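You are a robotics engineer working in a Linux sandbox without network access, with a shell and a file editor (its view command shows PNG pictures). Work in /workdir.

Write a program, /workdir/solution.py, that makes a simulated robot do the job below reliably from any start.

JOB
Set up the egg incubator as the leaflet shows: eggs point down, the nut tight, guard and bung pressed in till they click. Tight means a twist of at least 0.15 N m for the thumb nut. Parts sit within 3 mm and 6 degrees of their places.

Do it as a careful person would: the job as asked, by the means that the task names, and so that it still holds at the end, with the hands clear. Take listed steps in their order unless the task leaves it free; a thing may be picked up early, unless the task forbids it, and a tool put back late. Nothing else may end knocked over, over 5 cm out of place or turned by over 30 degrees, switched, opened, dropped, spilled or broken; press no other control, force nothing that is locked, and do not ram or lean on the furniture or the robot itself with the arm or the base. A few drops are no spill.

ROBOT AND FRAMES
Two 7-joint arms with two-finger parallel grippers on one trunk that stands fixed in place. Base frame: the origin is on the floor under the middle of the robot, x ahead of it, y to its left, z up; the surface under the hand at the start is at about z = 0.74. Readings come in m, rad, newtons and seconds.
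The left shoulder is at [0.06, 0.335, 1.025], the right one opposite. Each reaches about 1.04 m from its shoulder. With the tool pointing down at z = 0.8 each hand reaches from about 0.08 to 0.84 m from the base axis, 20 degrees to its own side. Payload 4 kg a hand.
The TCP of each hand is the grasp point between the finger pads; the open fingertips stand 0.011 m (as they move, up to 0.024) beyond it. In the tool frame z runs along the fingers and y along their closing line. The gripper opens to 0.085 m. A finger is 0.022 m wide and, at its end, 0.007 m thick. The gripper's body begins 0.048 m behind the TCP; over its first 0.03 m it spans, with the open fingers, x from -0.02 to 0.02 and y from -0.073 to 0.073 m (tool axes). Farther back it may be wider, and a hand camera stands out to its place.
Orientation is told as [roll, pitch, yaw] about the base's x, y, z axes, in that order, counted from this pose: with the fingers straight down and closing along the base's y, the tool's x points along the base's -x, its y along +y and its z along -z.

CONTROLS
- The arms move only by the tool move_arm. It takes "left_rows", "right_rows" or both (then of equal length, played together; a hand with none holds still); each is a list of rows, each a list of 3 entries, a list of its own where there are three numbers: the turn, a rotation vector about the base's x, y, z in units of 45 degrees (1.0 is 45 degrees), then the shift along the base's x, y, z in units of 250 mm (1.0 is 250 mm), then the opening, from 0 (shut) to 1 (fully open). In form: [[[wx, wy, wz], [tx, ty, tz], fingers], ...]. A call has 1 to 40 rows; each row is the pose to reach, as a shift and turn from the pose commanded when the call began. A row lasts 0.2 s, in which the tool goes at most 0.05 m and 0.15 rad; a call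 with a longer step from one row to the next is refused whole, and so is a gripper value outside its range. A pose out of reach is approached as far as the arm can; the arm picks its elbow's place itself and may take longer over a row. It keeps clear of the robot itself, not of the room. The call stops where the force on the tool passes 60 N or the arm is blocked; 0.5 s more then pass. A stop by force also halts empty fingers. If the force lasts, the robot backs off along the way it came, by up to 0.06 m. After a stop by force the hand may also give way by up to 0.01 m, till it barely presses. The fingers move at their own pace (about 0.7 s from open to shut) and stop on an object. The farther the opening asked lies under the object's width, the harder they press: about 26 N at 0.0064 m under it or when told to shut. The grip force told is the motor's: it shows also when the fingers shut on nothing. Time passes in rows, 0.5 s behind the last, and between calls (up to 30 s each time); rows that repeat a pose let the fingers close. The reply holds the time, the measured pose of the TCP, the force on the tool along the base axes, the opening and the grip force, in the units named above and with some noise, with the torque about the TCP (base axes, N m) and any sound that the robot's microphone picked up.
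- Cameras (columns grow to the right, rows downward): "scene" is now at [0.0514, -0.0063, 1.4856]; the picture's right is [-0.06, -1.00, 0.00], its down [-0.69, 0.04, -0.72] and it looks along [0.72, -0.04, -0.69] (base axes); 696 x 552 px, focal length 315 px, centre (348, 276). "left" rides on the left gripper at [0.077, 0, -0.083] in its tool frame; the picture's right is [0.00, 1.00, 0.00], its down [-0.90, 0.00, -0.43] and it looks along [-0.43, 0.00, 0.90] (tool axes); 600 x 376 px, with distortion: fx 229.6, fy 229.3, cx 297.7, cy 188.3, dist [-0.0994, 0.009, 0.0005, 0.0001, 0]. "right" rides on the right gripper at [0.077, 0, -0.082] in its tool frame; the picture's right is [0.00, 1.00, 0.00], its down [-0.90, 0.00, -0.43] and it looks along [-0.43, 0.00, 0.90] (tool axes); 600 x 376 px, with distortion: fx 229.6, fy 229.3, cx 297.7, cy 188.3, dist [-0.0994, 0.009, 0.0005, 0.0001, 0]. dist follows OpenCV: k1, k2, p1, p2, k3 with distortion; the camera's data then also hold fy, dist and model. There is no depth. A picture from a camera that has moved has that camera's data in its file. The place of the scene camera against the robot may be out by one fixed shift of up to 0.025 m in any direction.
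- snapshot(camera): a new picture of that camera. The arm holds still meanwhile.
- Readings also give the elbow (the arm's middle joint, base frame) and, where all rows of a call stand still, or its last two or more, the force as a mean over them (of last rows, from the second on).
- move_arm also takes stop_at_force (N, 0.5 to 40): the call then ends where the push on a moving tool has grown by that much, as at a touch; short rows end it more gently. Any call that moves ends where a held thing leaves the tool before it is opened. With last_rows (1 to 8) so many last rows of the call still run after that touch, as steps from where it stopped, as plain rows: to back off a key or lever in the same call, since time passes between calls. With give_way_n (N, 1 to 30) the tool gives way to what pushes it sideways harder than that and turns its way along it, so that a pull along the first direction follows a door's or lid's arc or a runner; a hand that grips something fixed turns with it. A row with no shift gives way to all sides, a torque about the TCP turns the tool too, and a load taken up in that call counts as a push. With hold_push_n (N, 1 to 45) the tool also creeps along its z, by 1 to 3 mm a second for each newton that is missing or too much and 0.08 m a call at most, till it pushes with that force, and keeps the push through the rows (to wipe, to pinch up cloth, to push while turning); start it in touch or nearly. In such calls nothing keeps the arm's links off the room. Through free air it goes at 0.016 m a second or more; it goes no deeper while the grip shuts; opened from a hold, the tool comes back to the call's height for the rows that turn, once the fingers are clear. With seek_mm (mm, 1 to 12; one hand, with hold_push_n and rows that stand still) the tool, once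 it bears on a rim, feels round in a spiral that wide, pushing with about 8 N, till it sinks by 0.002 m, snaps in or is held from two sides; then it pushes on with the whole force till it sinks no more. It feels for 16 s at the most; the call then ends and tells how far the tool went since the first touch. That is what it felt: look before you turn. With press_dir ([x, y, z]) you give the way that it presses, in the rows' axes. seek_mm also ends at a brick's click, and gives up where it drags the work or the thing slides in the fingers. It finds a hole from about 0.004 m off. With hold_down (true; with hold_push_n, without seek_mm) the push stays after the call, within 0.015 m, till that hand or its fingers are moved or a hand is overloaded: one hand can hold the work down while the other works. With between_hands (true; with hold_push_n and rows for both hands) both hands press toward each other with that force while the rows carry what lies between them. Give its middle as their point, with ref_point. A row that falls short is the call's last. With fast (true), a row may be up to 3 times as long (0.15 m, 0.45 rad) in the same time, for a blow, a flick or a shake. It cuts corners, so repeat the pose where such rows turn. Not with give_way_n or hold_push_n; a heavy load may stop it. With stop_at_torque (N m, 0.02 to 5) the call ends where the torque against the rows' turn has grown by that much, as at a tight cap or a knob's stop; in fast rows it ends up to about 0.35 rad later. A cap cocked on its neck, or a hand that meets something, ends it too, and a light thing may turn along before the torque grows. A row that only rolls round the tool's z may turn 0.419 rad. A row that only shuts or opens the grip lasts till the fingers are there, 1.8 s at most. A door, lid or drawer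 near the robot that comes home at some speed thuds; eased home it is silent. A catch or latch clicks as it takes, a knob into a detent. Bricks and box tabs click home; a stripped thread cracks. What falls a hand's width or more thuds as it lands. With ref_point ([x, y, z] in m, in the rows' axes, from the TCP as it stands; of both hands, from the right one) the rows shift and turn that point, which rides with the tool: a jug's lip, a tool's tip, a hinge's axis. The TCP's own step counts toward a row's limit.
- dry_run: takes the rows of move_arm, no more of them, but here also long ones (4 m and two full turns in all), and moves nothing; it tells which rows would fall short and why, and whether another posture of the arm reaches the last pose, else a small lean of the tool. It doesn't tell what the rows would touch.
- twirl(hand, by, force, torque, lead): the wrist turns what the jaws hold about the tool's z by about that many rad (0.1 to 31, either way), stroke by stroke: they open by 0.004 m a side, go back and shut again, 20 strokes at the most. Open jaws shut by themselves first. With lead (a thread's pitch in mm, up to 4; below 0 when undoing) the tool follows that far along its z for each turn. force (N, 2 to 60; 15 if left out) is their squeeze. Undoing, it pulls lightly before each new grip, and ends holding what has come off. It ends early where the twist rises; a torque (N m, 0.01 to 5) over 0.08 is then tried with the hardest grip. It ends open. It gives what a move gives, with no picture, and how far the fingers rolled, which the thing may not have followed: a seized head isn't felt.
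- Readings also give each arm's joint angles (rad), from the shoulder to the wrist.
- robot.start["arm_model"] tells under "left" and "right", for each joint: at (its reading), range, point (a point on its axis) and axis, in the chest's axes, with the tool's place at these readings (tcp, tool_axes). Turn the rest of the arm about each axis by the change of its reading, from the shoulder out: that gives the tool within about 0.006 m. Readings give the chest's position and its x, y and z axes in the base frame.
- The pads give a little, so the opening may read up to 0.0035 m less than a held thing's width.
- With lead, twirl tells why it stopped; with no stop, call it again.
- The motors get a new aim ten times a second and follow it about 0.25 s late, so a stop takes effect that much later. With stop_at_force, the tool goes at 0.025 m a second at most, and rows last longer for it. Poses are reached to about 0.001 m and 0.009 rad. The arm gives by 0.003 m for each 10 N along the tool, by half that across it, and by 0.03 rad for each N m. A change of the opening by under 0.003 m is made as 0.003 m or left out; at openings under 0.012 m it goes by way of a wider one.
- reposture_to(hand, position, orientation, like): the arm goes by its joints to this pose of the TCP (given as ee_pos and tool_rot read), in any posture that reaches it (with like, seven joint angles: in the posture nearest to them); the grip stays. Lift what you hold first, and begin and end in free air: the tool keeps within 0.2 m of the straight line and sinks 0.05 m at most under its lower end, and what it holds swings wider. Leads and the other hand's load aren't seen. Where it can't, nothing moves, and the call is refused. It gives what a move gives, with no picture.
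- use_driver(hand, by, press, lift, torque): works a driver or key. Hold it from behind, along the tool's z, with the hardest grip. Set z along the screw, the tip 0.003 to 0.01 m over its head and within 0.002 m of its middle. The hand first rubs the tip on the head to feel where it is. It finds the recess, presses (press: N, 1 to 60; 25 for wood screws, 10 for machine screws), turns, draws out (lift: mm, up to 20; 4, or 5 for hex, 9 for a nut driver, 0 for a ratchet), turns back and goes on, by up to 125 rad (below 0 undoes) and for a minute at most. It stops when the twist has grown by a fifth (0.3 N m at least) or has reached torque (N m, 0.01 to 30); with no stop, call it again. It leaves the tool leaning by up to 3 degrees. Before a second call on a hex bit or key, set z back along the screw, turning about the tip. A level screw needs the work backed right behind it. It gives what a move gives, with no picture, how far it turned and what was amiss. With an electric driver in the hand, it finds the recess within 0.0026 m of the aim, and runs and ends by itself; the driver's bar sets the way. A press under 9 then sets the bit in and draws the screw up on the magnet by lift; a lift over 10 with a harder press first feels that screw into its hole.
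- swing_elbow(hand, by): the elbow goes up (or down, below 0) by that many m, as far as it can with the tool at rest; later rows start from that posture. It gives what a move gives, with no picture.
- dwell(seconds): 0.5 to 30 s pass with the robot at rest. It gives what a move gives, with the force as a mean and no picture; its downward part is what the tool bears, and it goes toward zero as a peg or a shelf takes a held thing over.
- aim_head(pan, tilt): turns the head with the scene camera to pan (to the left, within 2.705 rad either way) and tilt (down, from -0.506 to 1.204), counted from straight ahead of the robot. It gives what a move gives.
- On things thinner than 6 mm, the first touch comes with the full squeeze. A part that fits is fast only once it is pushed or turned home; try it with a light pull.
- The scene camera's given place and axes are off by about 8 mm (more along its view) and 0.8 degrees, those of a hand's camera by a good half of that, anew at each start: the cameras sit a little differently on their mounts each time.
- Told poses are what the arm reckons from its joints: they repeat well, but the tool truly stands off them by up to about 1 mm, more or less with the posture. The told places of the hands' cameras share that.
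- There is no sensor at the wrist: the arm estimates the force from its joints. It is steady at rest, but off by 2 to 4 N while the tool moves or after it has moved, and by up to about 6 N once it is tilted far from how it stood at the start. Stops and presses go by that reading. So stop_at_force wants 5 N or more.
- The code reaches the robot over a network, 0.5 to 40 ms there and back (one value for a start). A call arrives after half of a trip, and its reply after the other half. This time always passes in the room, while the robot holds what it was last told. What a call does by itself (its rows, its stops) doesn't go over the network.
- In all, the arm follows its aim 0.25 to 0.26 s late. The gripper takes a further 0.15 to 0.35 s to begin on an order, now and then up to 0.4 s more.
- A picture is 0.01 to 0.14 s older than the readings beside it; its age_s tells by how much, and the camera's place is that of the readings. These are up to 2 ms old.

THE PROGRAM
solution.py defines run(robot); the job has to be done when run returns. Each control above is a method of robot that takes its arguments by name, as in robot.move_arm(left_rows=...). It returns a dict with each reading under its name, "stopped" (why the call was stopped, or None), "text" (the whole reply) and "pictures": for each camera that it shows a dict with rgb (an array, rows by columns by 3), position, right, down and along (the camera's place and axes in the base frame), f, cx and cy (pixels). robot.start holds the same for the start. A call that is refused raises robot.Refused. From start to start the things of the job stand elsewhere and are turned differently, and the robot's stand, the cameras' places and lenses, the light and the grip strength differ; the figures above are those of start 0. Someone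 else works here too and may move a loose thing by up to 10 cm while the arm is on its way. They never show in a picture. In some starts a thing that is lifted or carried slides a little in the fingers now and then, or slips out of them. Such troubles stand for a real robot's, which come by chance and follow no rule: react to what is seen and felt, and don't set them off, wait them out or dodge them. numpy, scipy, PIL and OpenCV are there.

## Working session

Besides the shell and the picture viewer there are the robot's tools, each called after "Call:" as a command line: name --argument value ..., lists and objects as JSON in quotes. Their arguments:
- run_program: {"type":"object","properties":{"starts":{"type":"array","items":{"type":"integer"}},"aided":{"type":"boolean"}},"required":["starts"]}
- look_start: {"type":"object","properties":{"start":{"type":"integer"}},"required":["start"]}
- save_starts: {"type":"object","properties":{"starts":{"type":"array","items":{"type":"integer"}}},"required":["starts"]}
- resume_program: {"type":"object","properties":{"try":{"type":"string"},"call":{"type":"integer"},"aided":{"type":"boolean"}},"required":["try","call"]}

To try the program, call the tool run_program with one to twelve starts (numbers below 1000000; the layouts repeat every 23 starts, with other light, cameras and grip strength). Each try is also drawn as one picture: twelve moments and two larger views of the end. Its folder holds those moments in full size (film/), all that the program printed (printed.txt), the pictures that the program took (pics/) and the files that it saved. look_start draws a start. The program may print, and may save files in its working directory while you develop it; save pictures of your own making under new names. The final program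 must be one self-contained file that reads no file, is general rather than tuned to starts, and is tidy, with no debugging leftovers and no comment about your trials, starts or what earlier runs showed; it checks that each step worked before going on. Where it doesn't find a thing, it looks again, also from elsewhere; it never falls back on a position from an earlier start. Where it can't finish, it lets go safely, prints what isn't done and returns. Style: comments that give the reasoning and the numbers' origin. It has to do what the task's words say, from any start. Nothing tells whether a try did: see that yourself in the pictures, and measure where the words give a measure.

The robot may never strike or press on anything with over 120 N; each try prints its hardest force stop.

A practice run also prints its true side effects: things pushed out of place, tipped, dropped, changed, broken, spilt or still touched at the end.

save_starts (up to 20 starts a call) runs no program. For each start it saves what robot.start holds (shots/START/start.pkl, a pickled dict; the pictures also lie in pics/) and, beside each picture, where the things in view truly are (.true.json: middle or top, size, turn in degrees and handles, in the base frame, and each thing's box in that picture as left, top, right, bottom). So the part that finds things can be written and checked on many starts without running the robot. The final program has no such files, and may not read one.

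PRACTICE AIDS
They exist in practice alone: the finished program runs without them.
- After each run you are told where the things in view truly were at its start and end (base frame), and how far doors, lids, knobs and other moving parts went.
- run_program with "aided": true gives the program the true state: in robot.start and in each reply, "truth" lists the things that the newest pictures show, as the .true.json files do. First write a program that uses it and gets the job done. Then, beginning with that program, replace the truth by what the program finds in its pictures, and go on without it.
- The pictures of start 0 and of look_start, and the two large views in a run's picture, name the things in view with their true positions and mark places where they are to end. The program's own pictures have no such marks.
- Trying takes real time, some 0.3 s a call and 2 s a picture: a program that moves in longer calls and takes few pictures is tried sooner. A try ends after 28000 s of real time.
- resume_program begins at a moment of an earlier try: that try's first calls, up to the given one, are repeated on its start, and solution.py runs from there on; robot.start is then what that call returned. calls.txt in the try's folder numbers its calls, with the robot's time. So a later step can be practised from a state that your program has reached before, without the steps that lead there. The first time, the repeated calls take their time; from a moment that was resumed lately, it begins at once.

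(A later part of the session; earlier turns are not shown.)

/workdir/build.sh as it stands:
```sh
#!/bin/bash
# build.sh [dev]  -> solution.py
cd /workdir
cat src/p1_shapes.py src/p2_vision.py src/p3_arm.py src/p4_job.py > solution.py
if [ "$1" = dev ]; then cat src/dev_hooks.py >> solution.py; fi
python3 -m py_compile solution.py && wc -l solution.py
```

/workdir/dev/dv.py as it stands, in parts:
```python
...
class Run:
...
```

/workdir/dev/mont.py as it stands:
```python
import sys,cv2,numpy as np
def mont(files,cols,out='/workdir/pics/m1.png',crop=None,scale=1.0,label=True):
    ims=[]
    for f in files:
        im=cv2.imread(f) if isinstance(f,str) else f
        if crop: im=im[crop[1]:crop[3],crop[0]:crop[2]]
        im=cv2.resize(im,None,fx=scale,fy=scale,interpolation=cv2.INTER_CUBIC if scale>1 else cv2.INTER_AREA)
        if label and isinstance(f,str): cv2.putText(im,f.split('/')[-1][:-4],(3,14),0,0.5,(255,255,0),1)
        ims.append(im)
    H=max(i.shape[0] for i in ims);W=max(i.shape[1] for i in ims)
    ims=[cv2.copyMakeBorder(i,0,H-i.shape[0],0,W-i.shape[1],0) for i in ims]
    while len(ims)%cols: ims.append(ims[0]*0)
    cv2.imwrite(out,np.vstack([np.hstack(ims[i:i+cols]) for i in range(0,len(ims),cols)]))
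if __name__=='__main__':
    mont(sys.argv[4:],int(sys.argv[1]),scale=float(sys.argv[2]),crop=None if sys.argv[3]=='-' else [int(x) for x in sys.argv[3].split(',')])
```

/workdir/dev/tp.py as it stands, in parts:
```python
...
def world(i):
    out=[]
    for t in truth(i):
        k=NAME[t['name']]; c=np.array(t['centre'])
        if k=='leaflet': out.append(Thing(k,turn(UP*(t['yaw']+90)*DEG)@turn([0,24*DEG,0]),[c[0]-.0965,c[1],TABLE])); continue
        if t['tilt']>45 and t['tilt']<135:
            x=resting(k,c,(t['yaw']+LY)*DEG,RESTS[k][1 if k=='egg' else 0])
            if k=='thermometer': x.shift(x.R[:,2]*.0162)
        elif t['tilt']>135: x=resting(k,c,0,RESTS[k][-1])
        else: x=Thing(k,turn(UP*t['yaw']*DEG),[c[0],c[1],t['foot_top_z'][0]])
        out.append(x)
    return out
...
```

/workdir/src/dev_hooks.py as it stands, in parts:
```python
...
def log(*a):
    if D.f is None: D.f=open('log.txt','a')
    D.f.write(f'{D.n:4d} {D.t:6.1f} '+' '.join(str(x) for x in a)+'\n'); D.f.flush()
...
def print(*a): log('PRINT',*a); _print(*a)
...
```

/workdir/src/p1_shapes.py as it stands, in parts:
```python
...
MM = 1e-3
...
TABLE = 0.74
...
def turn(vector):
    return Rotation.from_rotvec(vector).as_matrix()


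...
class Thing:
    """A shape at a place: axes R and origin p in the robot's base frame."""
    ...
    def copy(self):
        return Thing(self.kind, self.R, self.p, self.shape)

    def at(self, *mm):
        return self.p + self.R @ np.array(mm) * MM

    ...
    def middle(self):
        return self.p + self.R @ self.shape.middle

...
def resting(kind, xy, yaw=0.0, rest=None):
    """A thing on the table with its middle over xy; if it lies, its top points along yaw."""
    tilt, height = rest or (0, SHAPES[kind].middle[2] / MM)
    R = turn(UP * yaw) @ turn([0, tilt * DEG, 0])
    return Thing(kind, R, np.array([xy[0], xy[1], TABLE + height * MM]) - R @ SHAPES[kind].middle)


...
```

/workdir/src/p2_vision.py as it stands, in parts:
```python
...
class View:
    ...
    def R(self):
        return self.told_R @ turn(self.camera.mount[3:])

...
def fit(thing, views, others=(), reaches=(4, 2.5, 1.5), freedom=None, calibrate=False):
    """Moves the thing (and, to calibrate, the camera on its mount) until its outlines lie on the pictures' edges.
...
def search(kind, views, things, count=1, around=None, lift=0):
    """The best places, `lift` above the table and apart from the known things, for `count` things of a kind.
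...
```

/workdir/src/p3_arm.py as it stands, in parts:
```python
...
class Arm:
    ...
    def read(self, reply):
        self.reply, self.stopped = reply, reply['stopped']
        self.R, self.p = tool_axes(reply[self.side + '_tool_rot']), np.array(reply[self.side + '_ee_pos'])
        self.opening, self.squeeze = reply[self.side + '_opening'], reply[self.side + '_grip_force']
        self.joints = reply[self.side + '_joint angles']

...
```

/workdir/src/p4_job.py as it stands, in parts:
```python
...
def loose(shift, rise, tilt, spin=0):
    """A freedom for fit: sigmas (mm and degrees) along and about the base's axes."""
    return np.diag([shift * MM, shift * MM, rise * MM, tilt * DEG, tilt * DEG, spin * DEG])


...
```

```bash
cd /workdir && cat dev/ed.py dev/lg.sh dev/dv.py dev/resume.py; ls runs | tail -20; nproc; free -g
```

```text
def sub(f,*pairs):
    f='/workdir/src/'+f; s=open(f).read()
    for a,b in zip(pairs[::2],pairs[1::2]):
        assert s.count(a)==1,(f,a,s.count(a)); s=s.replace(a,b)
    open(f,'w').write(s)
def between(f,a,b,new):
    f='/workdir/src/'+f; s=open(f).read(); i=s.index(a); j=s.index(b,i); open(f,'w').write(s[:i]+new+s[j:])
P1,P2,P3,P4,DH='p1_shapes.py','p2_vision.py','p3_arm.py','p4_job.py','dev_hooks.py'
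#!/bin/bash
# lg.sh run [pattern]: the log without the calls
grep -v '^ *[0-9]* *[0-9.]*    \. \| look \(left\|right\)' /workdir/runs/$1/log.txt | grep -E "${2:-.}" | cut -c1-${3:-170}
import sys,glob,pickle,time,json,os
sys.path.insert(0,'/workdir'); sys.path.insert(0,'/workdir/dev')
exec(''.join(open(f'/workdir/src/{n}.py').read() for n in('p1_shapes','p2_vision','p3_arm','p4_job')))
from mont import mont
_h=open('/workdir/src/dev_hooks.py').read(); exec(_h[_h.index('_NAME='):_h.index('class Spy')])
def und(t):
    if t is None: return None
    x=Thing(*t[:3]); x.score=t[3]; return x
class Run:
    def __init__(s,name):
        s.d=glob.glob(f'/workdir/runs/{name}')[0]; d=pickle.load(open(s.d+'/dev.pkl','rb')); s.meta={m['n']:m for m in d['views']}; s.states=d['states']; s.cams={}; s.c={}
        s.files=sorted(glob.glob(s.d+'/pics/*.png'),key=lambda f:int(os.path.basename(f).split('_')[0]))
        s.files=[f for f in s.files if not os.path.basename(f).startswith('000')]
        s.file=dict(zip(sorted(s.meta),s.files[-len(s.meta):]))
    def __call__(s,n):
        if n in s.c: return s.c[n]
        m=s.meta[n]; f=s.file[n]; pic=json.load(open(f[:-3]+'json')); pic['rgb']=cv2.imread(f)[:,:,::-1].copy()
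        if m['side'] not in s.cams: s.cams[m['side']]=Camera(); s.cams[m['side']].__dict__.update(m['cam'])
        v=View(pic,s.cams[m['side']],m['R'],m['p'],m['opening'],und(m['held'])); v.things=[und(t) for t in m['things']]; v.truth=m['truth']; v.n=n; v.tR,v.tp=m['R'],m['p']; s.c[n]=v
        return v
def overlay(v,things=None,sc=2,crop=None):
    things=(v.things+([v.held] if v.held else [])) if things is None else things
    im=cv2.resize(v.rgb[:,:,::-1],None,fx=sc,fy=sc,interpolation=cv2.INTER_CUBIC)
    for t in things:
        if not t.shape.outlines: continue
        e=Edges(v,t,things)
        if not len(e.uv): continue
        o,w=e.measure(2); g=w*np.exp(-.5*(o/.9)**2)*e.colour_match()
        for p,k in zip((e.uv+.5)*sc-.5,g): cv2.circle(im,(int(p[0]*16),int(p[1]*16)),12 if sc<3 else 18,(0,255,0) if k>.5 else (255,0,255),-1,cv2.LINE_AA,4)
    if crop: im=im[int(crop[1]*sc):int(crop[3]*sc),int(crop[0]*sc):int(crop[2]*sc)]
    im=np.ascontiguousarray(im); cv2.putText(im,str(v.n),(3,14),0,0.5,(255,255,0),1)
    return im
if __name__=='__main__':
    # dv.py run cols scale crop n...
    r=Run(sys.argv[1]); crop=None if sys.argv[4]=='-' else [int(x) for x in sys.argv[4].split(',')]
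    mont([overlay(r(int(n.rstrip('r'))),[] if n.endswith('r') else None,float(sys.argv[3]),crop) for n in sys.argv[5:]],int(sys.argv[2]))
import sys,pickle,zlib,base64,subprocess
subprocess.run(['/workdir/build.sh','dev'])
st=next(s for s in pickle.load(open(f'/workdir/runs/{sys.argv[1]}/dev.pkl','rb'))['states'] if s['k']==int(sys.argv[2]))
s=open('/workdir/solution.py').read().replace('RESUME = None','RESUME = '+repr(base64.b64encode(zlib.compress(pickle.dumps(st))).decode()))
if len(sys.argv)>3: s=s.replace('ONLY = None','ONLY = '+sys.argv[3])
open('/workdir/solution.py','w').write(s); print('call',st['n'])
012_start0
013_start1
013_start15
013_start17
013_start18
013_start2
013_start8
013_start9
014_start1
014_start10
014_start11
014_start12
014_start13
014_start17
014_start3
014_start4
014_start5
014_start6
014_start7
014_start9
2
               total        used        free      shared  buff/cache   available
Mem:               3           0           3           0           0           3
Swap:              0           0           0
```

```bash
cd /workdir && grep -n 'STEP' runs/014_start10/log.txt; awk '/STEP 8 /,/STEP 9 /' runs/014_start10/log.txt | cut -c1-210
```

```text
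1:   0    0.0 STEP 0 finding the parts cpu 0 real 0
53:  32   44.9 STEP 1 the pot cpu 110 real 1055
129:  68  112.1 STEP 2 the guard cpu 114 real 1126
169:  96  155.5 STEP 3 the egg plate cpu 115 real 1178
201: 116  188.3 STEP 4 the thumb nut cpu 117 real 1220
286: 162  455.2 STEP 5 egg 1 cpu 121 real 1567
319: 183  497.1 STEP 6 egg 2 cpu 125 real 1608
353: 205  540.6 STEP 7 egg 3 cpu 129 real 1654
386: 226  578.8 STEP 8 egg 4 cpu 133 real 1692
531: 301  721.2 STEP 9 egg 5 cpu 146 real 1833
563: 321  753.5 STEP 10 egg 6 cpu 148 real 1866
635: 358  822.3 STEP 11 the cover cpu 151 real 1925
667: 380  860.5 STEP 12 the bung cpu 153 real 1961
708: 408  911.7 STEP 13 the thermometer cpu 155 real 2016
 226  578.8 STEP 8 egg 4 cpu 133 real 1692
 226  578.8 PLAN egg (451.1,-378.5,740.0) right cost 4.8 pitch 0 w 43 room 12 Seat (427.0,-51.5,770.7) t0 1.0s
 227  584.2    . move_ r 14  (450.8,-378.9,859.0) (-0.1,-0.2,75.1) F (0.7,1.5,0.2) op 54.2 0.1 q (0.3,0.5,0.6,2.0,-0.4,0.8,-1.3)   
 228  584.2 look right
 228  584.2 refit [228] egg:0.91(450.2,-379.0,740.0) t0.0 err(0.2,0.0,-0.3) T0 moved (-0.9,-0.5,0.0)
 229  585.5    . move_ r 2  (450.5,-378.2,845.6) (0.2,0.4,74.8) F (-0.6,1.7,0.6) op 54.2 0.0 q    
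 230  586.6    . move_ r 2  (449.6,-379.1,834.8) (0.0,-0.1,74.8) F (-0.5,1.3,1.0) op 54.2 0.1 q    
 231  589.5    . move_ r 11 {'stop_at_force': 10} (450.8,-378.8,789.0) (-0.1,-0.1,75.3) F (-0.3,0.2,0.9) op 54.2 0.0 q    
 232  589.5 look right
 232  589.5 refit [232] egg:0.93(450.0,-378.8,740.0) t0.0 err(0.0,0.2,-0.3) T0 moved (-0.2,0.2,0.0)
 232  589.5 refit [228, 232] egg:0.94(450.1,-378.9,740.1) t0.0 err(0.1,0.1,-0.2) T0 moved (-0.2,0.1,0.1)
 233  591.4    . move_ r 1  (450.9,-378.7,789.2) (-0.1,-0.1,75.3) F (-0.2,0.3,1.0) op 41.8 18.0 q    
 234  593.2    . move_ r 6  (451.0,-379.0,859.1) (-0.1,-0.1,75.3) F (0.2,0.4,-0.7) op 41.8 18.1 q    
 235  595.4    . move_ r 14  (411.3,-224.8,884.5) (0.1,0.3,106.3) F (0.4,-1.0,0.8) op 38.7 0.0 q (0.6,0.4,0.5,2.0,-0.2,0.8,-1.3)  stopped in row 7 (right hand): the held thing left the tool; the commanded pose 
 235  595.4 PRINT Setback: the egg slipped out of the fingers.
 236  596.7    . move_ r 1  (411.5,-224.6,884.8) (0.0,0.2,106.4) F (0.8,-0.7,0.8) op 49.6 0.0 q    
 237  598.0    . move_ r 3  (411.4,-224.8,899.7) (0.0,0.2,106.4) F (0.2,-0.4,-0.4) op 49.6 0.0 q    
 238  603.1    . move_ r 21  (411.4,-225.5,930.7) (0.1,-0.1,-97.5) F (-0.8,-0.2,-0.8) op 85.3 0.0 q (0.2,0.3,-0.1,1.9,0.0,0.9,1.1)   
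 239  605.2    . move_ r 7  (411.7,-225.0,940.4) (-0.2,0.2,-52.8) F (-1.2,-1.3,-0.4) op 85.3 0.1 q    
 240  605.2 look right
 241  609.5    . move_ r 16  (411.3,-225.2,940.1) (0.3,-0.2,-163.0) F (1.4,-0.5,-0.3) op 85.3 0.0 q (0.4,0.3,0.1,1.9,-0.0,1.0,0.0)   
 242  609.5 look right
 242  609.5 refit [240, 242] base:0.66(508.5,-101.8,739.9) t0.0 err(-0.5,0.2,-0.1) T0 dy0.3 moved (-0.3,-0.3,0.0)
 243  616.1    . move_ r 20  (476.2,-243.3,860.5) (-0.1,0.2,-22.6) F (-1.9,-1.1,-0.5) op 85.3 0.0 q (-0.1,0.6,-0.4,1.8,0.3,0.8,2.2)   
 244  616.1 look right
 245  621.1    . move_ r 18  (476.8,-243.0,860.8) (0.0,0.2,-142.5) F (-0.6,-0.4,-0.9) op 85.3 0.0 q (0.3,0.5,0.1,1.9,-0.1,0.8,0.5)   
 246  621.1 look right
 246  621.1 CLOSER egg:0.57(503.4,-255.2,755.0) t79.0 err(7.6,-2.9,-7.7) T180 -> egg:0.63(446.4,-252.9,743.4) t53.1 err(-4.7,-2.2,-8.0) T180
 246  621.1    thing base:0.66(508.5,-101.8,739.9) t0.0 err(-0.5,0.2,-0.1) T0 dy0.3
 246  621.1    thing leaflet:0.00(840.0,-103.0,740.0) t24.0 err(-96.0,10.0,-133.0) T0
 246  621.1    thing cover:0.00(590.6,289.9,740.0) t0.0 err(-0.4,-0.1,0.0) T0 dy-0.3
 246  621.1    thing stand:0.08(732.3,-441.4,740.0) t0.0 err(-0.7,0.6,0.0) T0 dy-180.0
 246  621.1    thing bung:0.52(680.7,105.6,740.0) t0.0 err(-0.3,0.6,0.0) T0
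 246  621.1    thing egg:0.56(746.3,-190.7,740.0) t0.0 err(0.3,0.3,-0.3) T0
 246  621.1    thing egg:0.00(771.3,-327.1,740.0) t0.0 err(-0.7,0.9,-0.3) T1
 246  621.1    thing block:0.56(640.0,-574.9,740.0) t0.0 err(-0.0,0.1,0.0) T0
 246  621.1    thing thermometer:0.00(886.5,-576.2,755.0) t90.0 err(0.2,0.9,0.0) T90
 246  621.1    thing pot:0.53(607.2,-122.3,762.4) t0.0 err(0.2,-0.3,0.4) T0
 246  621.1    thing guard:0.81(607.2,-122.3,792.4) t0.0 err(0.2,0.7,0.9) T0
 246  621.1    thing plate:0.82(481.1,-95.6,782.2) t0.0 err(1.1,0.4,0.2) T0 dy0.2
 246  621.1    thing nut:0.85(449.3,-89.3,787.8) t0.0 err(0.3,0.7,-0.2) T0
 246  621.1    thing egg:0.93(486.9,-64.3,770.0) t0.0 err(-0.1,-0.3,-0.3) T0
 246  621.1    thing egg:0.83(473.7,-127.1,769.9) t0.0 err(-0.3,-0.1,-0.4) T0
 246  621.1    thing egg:0.84(548.0,-77.0,770.4) t0.0 err(1.0,-0.0,0.1) T0
 246  621.1    thing egg:0.63(446.4,-252.9,743.4) t53.1 err(-4.7,-2.2,-8.0) T180
 246  621.1 PLAN egg (446.4,-252.9,743.4) right cost 10.0 pitch 22 w 43 room 12 Seat (427.0,-51.5,770.7) t0 1.7s
 247  626.7    . move_ r 9  (479.5,-239.0,849.7) (-17.6,-28.0,-133.7) F (1.2,0.0,2.9) op 54.2 0.1 q (0.3,0.9,0.1,1.2,-0.1,1.6,0.6)   
 248  626.7 look right
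 248  626.7 refit [248] egg:0.51(448.4,-251.1,743.4) t53.1 err(-2.6,-0.5,-8.0) T180 moved (2.1,1.6,0.0)
 249  628.1    . move_ r 2  (482.5,-237.3,834.9) (-17.6,-28.0,-133.7) F (0.4,0.5,2.0) op 54.2 0.1 q    
 250  629.2    . move_ r 2  (481.6,-238.0,824.5) (-17.6,-28.0,-133.7) F (0.9,0.4,2.0) op 54.2 0.0 q    
 251  632.1    . move_ r 11 {'stop_at_force': 10} (482.2,-238.3,779.6) (-17.9,-27.5,-133.5) F (1.3,1.3,1.7) op 54.2 0.1 q    
 252  632.1 look right
 252  632.1 refit [252] LOST egg:0.51(448.4,-251.1,743.4) t53.1 err(-2.6,-0.5,-8.0) T180 rate 0.27 moved 
 252  632.1 PRINT Setback: the egg is not between the fingers.
 253  634.5    . move_ r 6  (482.3,-238.1,849.6) (-17.8,-27.4,-133.6) F (1.4,1.8,0.6) op 54.2 0.0 q    
 254  639.0    . move_ r 18  (468.3,-242.0,940.1) (0.3,-0.1,-57.4) F (0.4,0.6,-0.5) op 85.3 0.2 q (-0.0,0.4,-0.3,1.8,0.1,1.0,1.8)   
 255  639.0 look right
 256  643.3    . move_ r 16  (467.9,-242.1,939.7) (-0.4,0.0,-167.7) F (-0.8,0.5,1.3) op 85.3 0.0 q (0.3,0.4,0.2,1.8,-0.1,1.0,0.1)   
 257  643.3 look right
 257  643.3 refit [255, 257] base:0.77(509.0,-102.0,739.9) t0.0 err(0.0,0.0,-0.1) T0 dy0.2 moved (0.6,-0.2,0.0)
 258  647.0    . move_ r 9  (465.9,-239.1,860.4) (-0.1,-0.1,133.4) F (0.5,0.0,2.3) op 85.3 0.1 q (0.5,0.5,0.4,1.9,-0.3,0.8,-0.8)   
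 259  647.0 look right
 260  651.8    . move_ r 18  (466.5,-238.4,861.7) (0.4,0.3,-106.8) F (0.5,1.6,1.4) op 85.3 0.1 q (0.1,0.5,-0.2,1.9,0.1,0.8,0.9)   
 261  651.8 look right
 261  651.8 CLOSER egg:0.50(439.0,-227.7,755.0) t79.0 err(-6.8,3.1,-7.7) T180 -> egg:0.84(469.8,-239.3,732.2) t3.5 err(0.1,0.6,-8.2) T180
 261  651.8    thing base:0.77(509.0,-102.0,739.9) t0.0 err(0.0,0.0,-0.1) T0 dy0.2
 261  651.8    thing leaflet:0.00(840.0,-103.0,740.0) t24.0 err(-96.0,10.0,-133.0) T0
 261  651.8    thing cover:0.00(590.6,289.9,740.0) t0.0 err(-0.4,-0.1,0.0) T0 dy-0.3
 261  651.8    thing stand:0.65(732.3,-441.4,740.0) t0.0 err(-0.7,0.6,0.0) T0 dy-180.0
 261  651.8    thing bung:0.63(680.7,105.6,740.0) t0.0 err(-0.3,0.6,0.0) T0
 261  651.8    thing egg:0.77(746.3,-190.7,740.0) t0.0 err(0.3,0.3,-0.3) T0
 261  651.8    thing egg:0.00(771.3,-327.1,740.0) t0.0 err(-0.7,0.9,-0.3) T1
 261  651.8    thing block:0.76(640.0,-574.9,740.0) t0.0 err(-0.0,0.1,0.0) T0
 261  651.8    thing thermometer:0.00(886.5,-576.2,755.0) t90.0 err(0.2,0.9,0.0) T90
 261  651.8    thing pot:0.53(607.2,-122.3,762.4) t0.0 err(0.2,-0.3,0.4) T0
 261  651.8    thing guard:0.81(607.2,-122.3,792.4) t0.0 err(0.2,0.7,0.9) T0
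 261  651.8    thing plate:0.82(481.1,-95.6,782.2) t0.0 err(1.1,0.4,0.2) T0 dy0.2
 261  651.8    thing nut:0.85(449.3,-89.3,787.8) t0.0 err(0.3,0.7,-0.2) T0
 261  651.8    thing egg:0.93(486.9,-64.3,770.0) t0.0 err(-0.1,-0.3,-0.3) T0
 261  651.8    thing egg:0.83(473.7,-127.1,769.9) t0.0 err(-0.3,-0.1,-0.4) T0
 261  651.8    thing egg:0.84(548.0,-77.0,770.4) t0.0 err(1.0,-0.0,0.1) T0
 261  651.8    thing egg:0.84(469.8,-239.3,732.2) t3.5 err(0.1,0.6,-8.2) T180
 261  651.8 PLAN egg (469.8,-239.3,732.2) right cost 4.7 pitch 0 w 43 room 12 Seat (427.0,-51.5,770.7) t0 1.6s
 262  660.8    . move_ r 24  (472.5,-241.3,851.0) (2.2,-2.3,93.4) F (-0.1,0.3,0.8) op 54.2 0.1 q (0.6,0.6,0.6,1.9,-0.4,0.9,-1.3)   
 263  660.8 look right
 263  660.8 refit [263] egg:0.76(470.0,-239.7,732.2) t3.5 err(0.3,0.2,-8.2) T180 moved (0.2,-0.4,0.0)
 264  662.2    . move_ r 2  (471.4,-242.2,836.9) (2.7,-2.3,93.4) F (-1.4,1.0,1.2) op 54.2 0.1 q    
 265  663.2    . move_ r 2  (472.2,-241.2,827.2) (2.7,-2.4,93.4) F (-0.6,0.3,0.8) op 54.2 0.1 q    
 266  666.2    . move_ r 11 {'stop_at_force': 10} (472.9,-241.8,781.4) (2.7,-2.4,93.4) F (-1.6,0.2,1.0) op 54.2 0.1 q    
 267  666.2 look right
 267  666.2 refit [267] egg:0.60(469.9,-239.7,732.2) t3.5 err(0.2,0.2,-8.2) T180 moved (-0.1,0.0,0.0)
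 267  666.2 refit [263, 267] egg:0.68(470.0,-239.9,732.8) t3.5 err(0.3,-0.0,-7.6) T180 moved (-0.0,-0.2,0.6)
 268  668.7    . move_ r 1  (472.6,-241.5,781.8) (2.6,-2.9,93.4) F (-1.7,0.2,1.2) op 41.5 18.1 q    
 269  670.6    . move_ r 6  (473.2,-241.5,851.5) (2.6,-2.9,93.4) F (-0.3,0.5,-1.3) op 41.5 17.0 q    
 270  674.4    . move_ r 14  (426.3,-51.0,888.8) (-0.2,-0.4,138.1) F (0.1,-0.4,-0.7) op 41.5 16.9 q (0.9,0.5,0.3,1.7,-0.2,0.9,-1.2)   
 271  674.4 look right
 271  674.4 load egg:0.00(426.8,-51.1,839.7) t0.3 err(0.6,-0.2,-7.6) T175 px 1.09 slip (0.3,-0.1,1.5) (0.2,0.0,-0.0) illus (0.3,0.0,-1.0) (0.4,1.2,-0.0) APPLIED egg:0.00(427.1,-51.1,841.1) t0.6 err(0.9,-0.3,-6.
 271  674.4 refit [271] plate:0.81(480.6,-94.9,782.1) t0.0 err(0.6,1.1,0.1) T0 dy0.3 moved (-0.6,0.7,-0.1)
 272  677.9    . move_ r 11 {'stop_at_force': 12} (425.9,-50.9,843.1) (0.3,-0.2,138.5) F (0.1,-0.2,-0.1) op 41.5 17.6 q    
 273  677.9 look right
 273  677.9 load egg:0.00(426.6,-51.4,795.4) t0.3 err(1.4,-0.4,-5.9) T175 px 0.18 slip (0.2,-0.1,0.4) (-0.1,0.0,-0.0) illus (0.3,0.0,-1.0) (0.4,1.2,-0.0) 
 273  677.9 refit [271, 273] plate:0.75(480.4,-95.1,781.9) t0.0 err(0.4,0.9,-0.1) T0 dy0.4 moved (-0.2,-0.2,-0.2)
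 274  679.9    . move_ r 2  (425.4,-50.7,838.0) (0.6,-0.6,138.0) F (0.2,-0.4,-0.3) op 41.5 17.7 q    
 275  681.1    . move_ r 2  (426.0,-51.1,835.2) (0.0,-0.5,138.5) F (-0.4,0.0,-1.5) op 41.5 18.3 q    
 276  682.2    . move_ r 2  (426.3,-50.9,830.2) (0.7,-0.6,138.5) F (0.3,0.2,-1.0) op 41.5 17.4 q    
 277  685.9    . move_ r 15 {'stop_at_force': 5} (425.9,-51.5,819.8) (0.4,-0.2,138.5) F (1.9,0.0,0.9) op 41.5 17.4 q   stopped in row 15 (right hand): the force on the tool changed by as much as was asked; the 
 277  685.9 lower egg True before (0.6,-0.0,12.1) (-0.2,0.3,0.1) after (0.2,-0.6,1.7) F (1.9,0.0,0.9) stop
 278  687.6    . move_ r 1  (425.9,-51.5,819.8) (0.4,-0.2,138.5) F (1.3,0.4,0.2) op 49.9 0.0 q    
 279  687.6 look right
 280  689.7    . move_ r 6  (425.8,-51.9,890.4) (0.4,-0.2,138.5) F (-0.4,1.5,0.1) op 49.9 0.0 q    
 281  689.7 look right
 281  689.7 refit [279, 281] plate:0.72(480.0,-95.4,782.0) t0.0 err(0.0,0.6,0.0) T0 dy0.4 moved (-0.4,-0.3,0.1)
 281  689.7 inspect egg:0.59(429.5,-52.4,771.7) t6.7 err(1.3,0.3,-6.8) T175 off seat (0.4,-0.1,1.0) dyaw -0.1
 281  689.7 PLAN egg (429.5,-52.4,771.7) right cost 6.1 pitch -7 w 43 room 12 Seat (412.8,-114.2,770.5) t0 1.0s
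 282  692.6    . move_ r 2  (425.3,-52.3,893.0) (-3.3,-1.5,138.6) F (-0.1,1.7,0.1) op 54.9 0.1 q    
 283  692.6 look right
 283  692.6 refit [283] egg:0.61(429.5,-52.3,771.7) t6.7 err(1.3,0.5,-6.8) T175 moved (-0.0,0.2,0.0)
 284  694.3    . move_ r 2  (425.9,-52.2,879.4) (-3.3,-1.5,138.6) F (-0.5,1.4,0.5) op 54.9 0.1 q    
 285  695.3    . move_ r 2  (425.9,-52.7,868.5) (-3.0,-1.8,138.3) F (-0.5,1.5,1.1) op 54.9 0.0 q    
 286  698.2    . move_ r 11 {'stop_at_force': 10} (424.7,-53.1,824.2) (-3.0,-1.8,138.3) F (-0.4,0.3,1.8) op 54.9 0.0 q    
 287  698.2 look right
 287  698.2 refit [287] egg:0.53(429.2,-52.5,771.7) t6.7 err(1.1,0.3,-6.8) T175 moved (-0.3,-0.2,0.0)
 287  698.2 refit [283, 287] egg:0.55(429.4,-52.6,772.3) t6.7 err(1.3,0.1,-6.1) T175 moved (-0.0,-0.3,0.7)
 288  700.2    . move_ r 1  (425.7,-52.8,823.5) (-3.1,-1.7,138.3) F (0.3,0.4,1.0) op 41.2 18.9 q    
 289  702.1    . move_ r 6  (425.1,-53.0,894.2) (-3.2,-1.7,138.4) F (-0.7,1.0,-1.0) op 41.2 18.1 q    
 290  706.4    . move_ r 15  (415.4,-113.1,891.4) (0.0,-7.7,-161.9) F (0.6,1.1,-1.4) op 41.2 19.2 q (0.6,0.5,0.1,1.7,-0.1,1.0,-0.1)   
 291  706.4 look right
 291  706.4 load egg:0.00(412.8,-113.9,840.2) t0.2 err(0.9,1.1,-6.1) T178 px 0.24 slip (0.1,0.0,0.3) (-0.2,-0.3,0.0) illus (0.1,0.0,-0.7) (0.1,0.6,-0.0) 
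 291  706.4 refit [291] plate:0.77(480.2,-95.2,782.1) t0.0 err(0.2,0.8,0.1) T0 dy0.2 moved (0.2,0.2,0.1)
 292  710.0    . move_ r 11 {'stop_at_force': 12} (415.2,-112.7,845.5) (0.1,-7.3,-161.9) F (-1.2,-0.5,0.0) op 41.2 18.3 q    
 293  710.0 look right
 293  710.0 load egg:0.00(413.0,-113.4,794.3) t0.3 err(-0.1,0.5,-6.0) T178 px 0.06 slip (0.0,-0.0,0.0) (-0.3,-0.4,0.0) illus (0.1,0.0,-0.7) (0.1,0.6,-0.0) 
 293  710.0 refit [291, 293] plate:0.74(480.0,-95.2,782.2) t0.0 err(-0.0,0.8,0.2) T0 dy0.2 moved (-0.2,0.0,0.1)
 294  711.8    . move_ r 2  (414.7,-113.1,842.1) (0.3,-7.7,-161.9) F (-0.2,-1.1,-0.2) op 41.2 18.2 q    
 295  712.9    . move_ r 2  (416.0,-113.1,838.7) (0.3,-7.7,-161.9) F (-1.1,-1.1,0.2) op 41.2 18.4 q    
 296  714.0    . move_ r 2  (414.4,-113.0,834.4) (-0.2,-7.5,-161.9) F (-1.3,-0.1,0.2) op 41.2 17.7 q    
 297  717.8    . move_ r 15 {'stop_at_force': 5} (415.9,-113.0,823.1) (0.0,-7.6,-161.9) F (-0.1,-0.5,1.6) op 41.2 18.6 q   stopped in row 15 (right hand): the force on the tool changed by as much as was asked; 
 297  717.8 lower egg True before (-0.8,-0.0,12.5) (0.3,0.0,0.0) after (0.7,-0.0,1.2) F (-0.1,-0.5,1.6) stop
 298  719.1    . move_ r 1  (415.9,-113.0,823.1) (0.0,-7.6,-161.9) F (-0.4,-0.6,1.1) op 49.9 0.1 q    
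 299  719.1 look right
 300  721.2    . move_ r 6  (415.8,-113.2,893.3) (0.0,-7.6,-161.9) F (0.8,1.0,-0.4) op 49.9 0.0 q    
 301  721.2 look right
 301  721.2 refit [299, 301] plate:0.73(479.9,-95.1,782.2) t0.0 err(-0.1,0.9,0.2) T0 dy0.3 moved (-0.1,0.1,0.0)
 301  721.2 inspect egg:0.59(414.2,-113.3,770.7) t3.2 err(-0.2,-0.1,-7.7) T178 off seat (0.1,-0.3,-0.1) dyaw -0.1
 301  721.2 STEP 9 egg 5 cpu 146 real 1833
```

```bash
cd /workdir && python3 dev/dv.py 014_start10 3 1 - 240r 242r 244r 246r 255r 257r 259r 261r 263r
```

```text
(no output)
```

View /workdir/pics/m1.png

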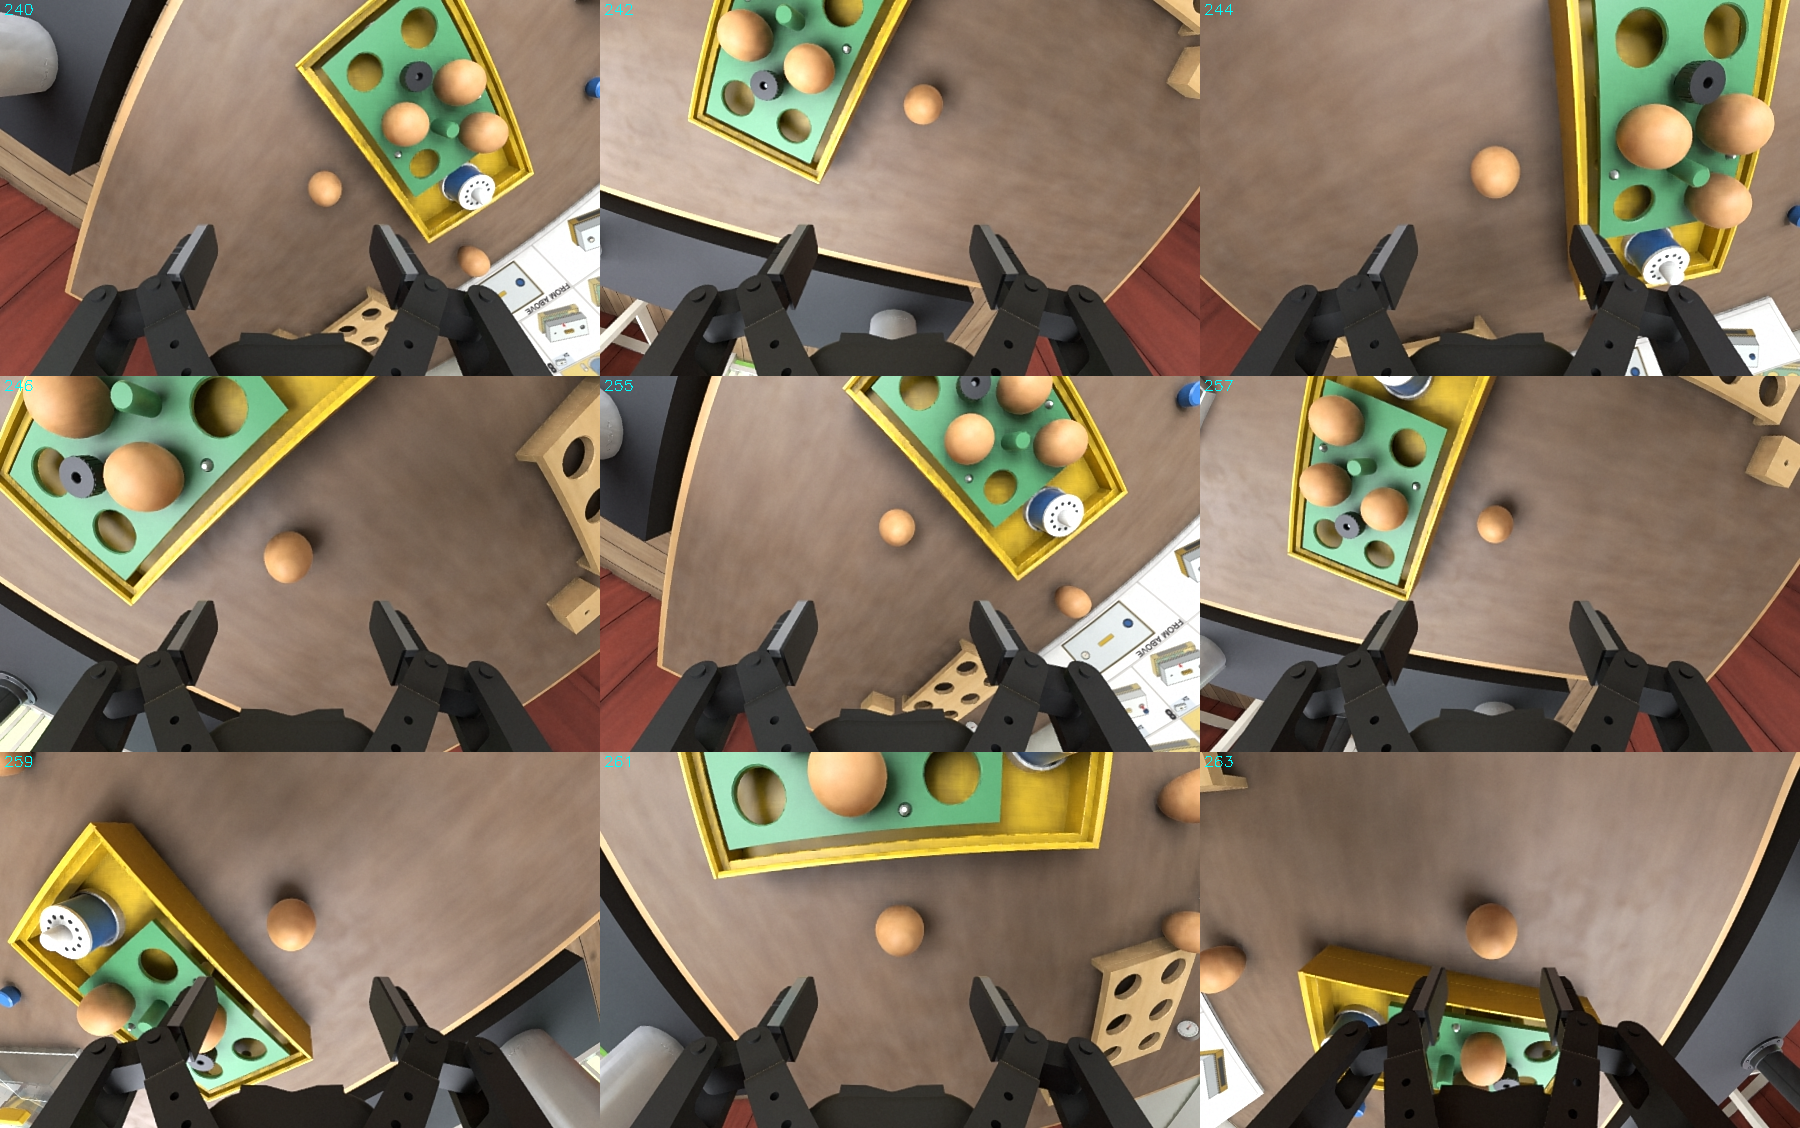

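```bash
cd /workdir && cat > dev/eggflip.py <<'E'
exec(open('dev/dv.py').read().split("if __name__")[0])
import re
r=Run('014_start10')
for ns in ([255,257],[259,261],[255,257,259,261,263,267]):
    vs=[r(n) for n in ns]
    for rest in ((0,30),(180,26)):
        e=resting('egg',(0.4698,-0.2399),0,rest); oth=[t for t in vs[0].things if t.kind!='egg' or np.linalg.norm(t.middle-e.middle)>0.06]
        fit(e,vs,oth,(6,4,2.5,1.5)); a=(e.score,e.evidence)
        fit(e,vs,oth,(6,4,2.5,1.5),loose(3,5,0)); print(ns,rest,np.round(a,2),'free z',round((e.middle[2]-TABLE)*1e3,1),round(e.score,2),round(e.evidence,1))
def flipped(t):
    c=t.at(0,0,32.5); R=t.R@turn([np.pi,0,0]); return Thing('egg',R,c-R@np.array([0,0,32.5*MM]))
for d in sorted(glob.glob('runs/014_*')):
    if not os.path.exists(d+'/dev.pkl'): continue
    try: r=Run(os.path.basename(d))
    except Exception as x: print(d,x); continue
    L=open(d+'/log.txt').read().split('\n'); out=[]
    for i,l in enumerate(L):
        if 'inspect egg' in l:
            ns=[int(x) for x in re.search(r'refit \[([\d, ]+)\]',L[i-1]).group(1).split(',')]
            if any(n not in r.file for n in ns): continue
            vs=[r(n) for n in ns]; th=vs[-1].things; e=th[-1]; a=e.copy(); b=flipped(e)
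            for t in (a,b): fit(t,vs,th[:-1],(6,4,2.5,1.5),loose(3,2,5))
            out.append(f"{a.score:.2f}/{b.score:.2f} {re.search(r' T(\d+)',l).group(1)}")
    print(d[5:],' | '.join(out))
E
sed -i 's/{re.search(r. T(\\d+).,l).group(1)}/{T}/; s/            out.append(/            T=re.search(r" T(\\d+)",l).group(1); out.append(/' dev/eggflip.py; python3 dev/eggflip.py
```

```text
[255, 257] (0, 30) [0.42 8.97] free z 21.0 0.89 54.2
[255, 257] (180, 26) [ 0.89 54.5 ] free z 25.5 0.89 54.0
[259, 261] (0, 30) [ 0.31 -4.05] free z 22.3 0.86 68.6
[259, 261] (180, 26) [ 0.86 69.44] free z 26.1 0.86 69.5
[255, 257, 259, 261, 263, 267] (0, 30) [  0.29 -22.16] free z 22.0 0.81 183.4
[255, 257, 259, 261, 263, 267] (180, 26) [  0.89 211.46] free z 25.8 0.89 211.1
014_start1 0.89/0.73 0 | 0.87/0.69 3 | 0.94/0.84 0 | 0.92/0.73 4 | 0.93/0.81 0 | 0.91/0.91 1
014_start10 0.93/0.83 0 | 0.83/0.61 0 | 0.84/0.73 0 | 0.59/0.79 175 | 0.59/0.79 178 | 0.94/0.89 1 | 0.73/0.66 0
014_start11 0.83/0.66 0 | 0.85/0.83 1 | 0.83/0.78 0 | 0.92/0.82 2 | 0.93/0.90 0 | 0.91/0.94 0
014_start13 0.94/0.82 1 | 0.79/0.69 0 | 0.87/0.72 1 | 0.91/0.90 0 | 0.89/0.91 1 | 0.92/0.94 0
014_start17 0.88/0.81 0 | 0.80/0.76 0 | 0.92/0.82 0 | 0.92/0.79 1 | 0.90/0.88 1 | 0.83/0.85 0
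014_start3 
014_start4 0.78/0.74 0 | 0.86/0.78 1 | 0.90/0.77 1 | 0.81/0.85 1 | 0.87/0.90 1 | 0.93/0.92 1
014_start5 0.93/0.93 0 | 0.86/0.84 0 | 0.92/0.82 0 | 0.91/0.87 0 | 0.94/0.94 1 | 0.93/0.87 1
014_start6 0.72/0.66 0 | 0.84/0.75 0 | 0.90/0.83 0 | 0.76/0.74 0 | 0.78/0.59 5 | 0.90/0.91 0 | 0.85/0.87 0
014_start7 0.88/0.76 0 | 0.92/0.80 0 | 0.92/0.84 1 | 0.88/0.84 2 | 0.83/0.84 1 | 0.79/0.62 3 | 0.91/0.92 0
014_start9 
```

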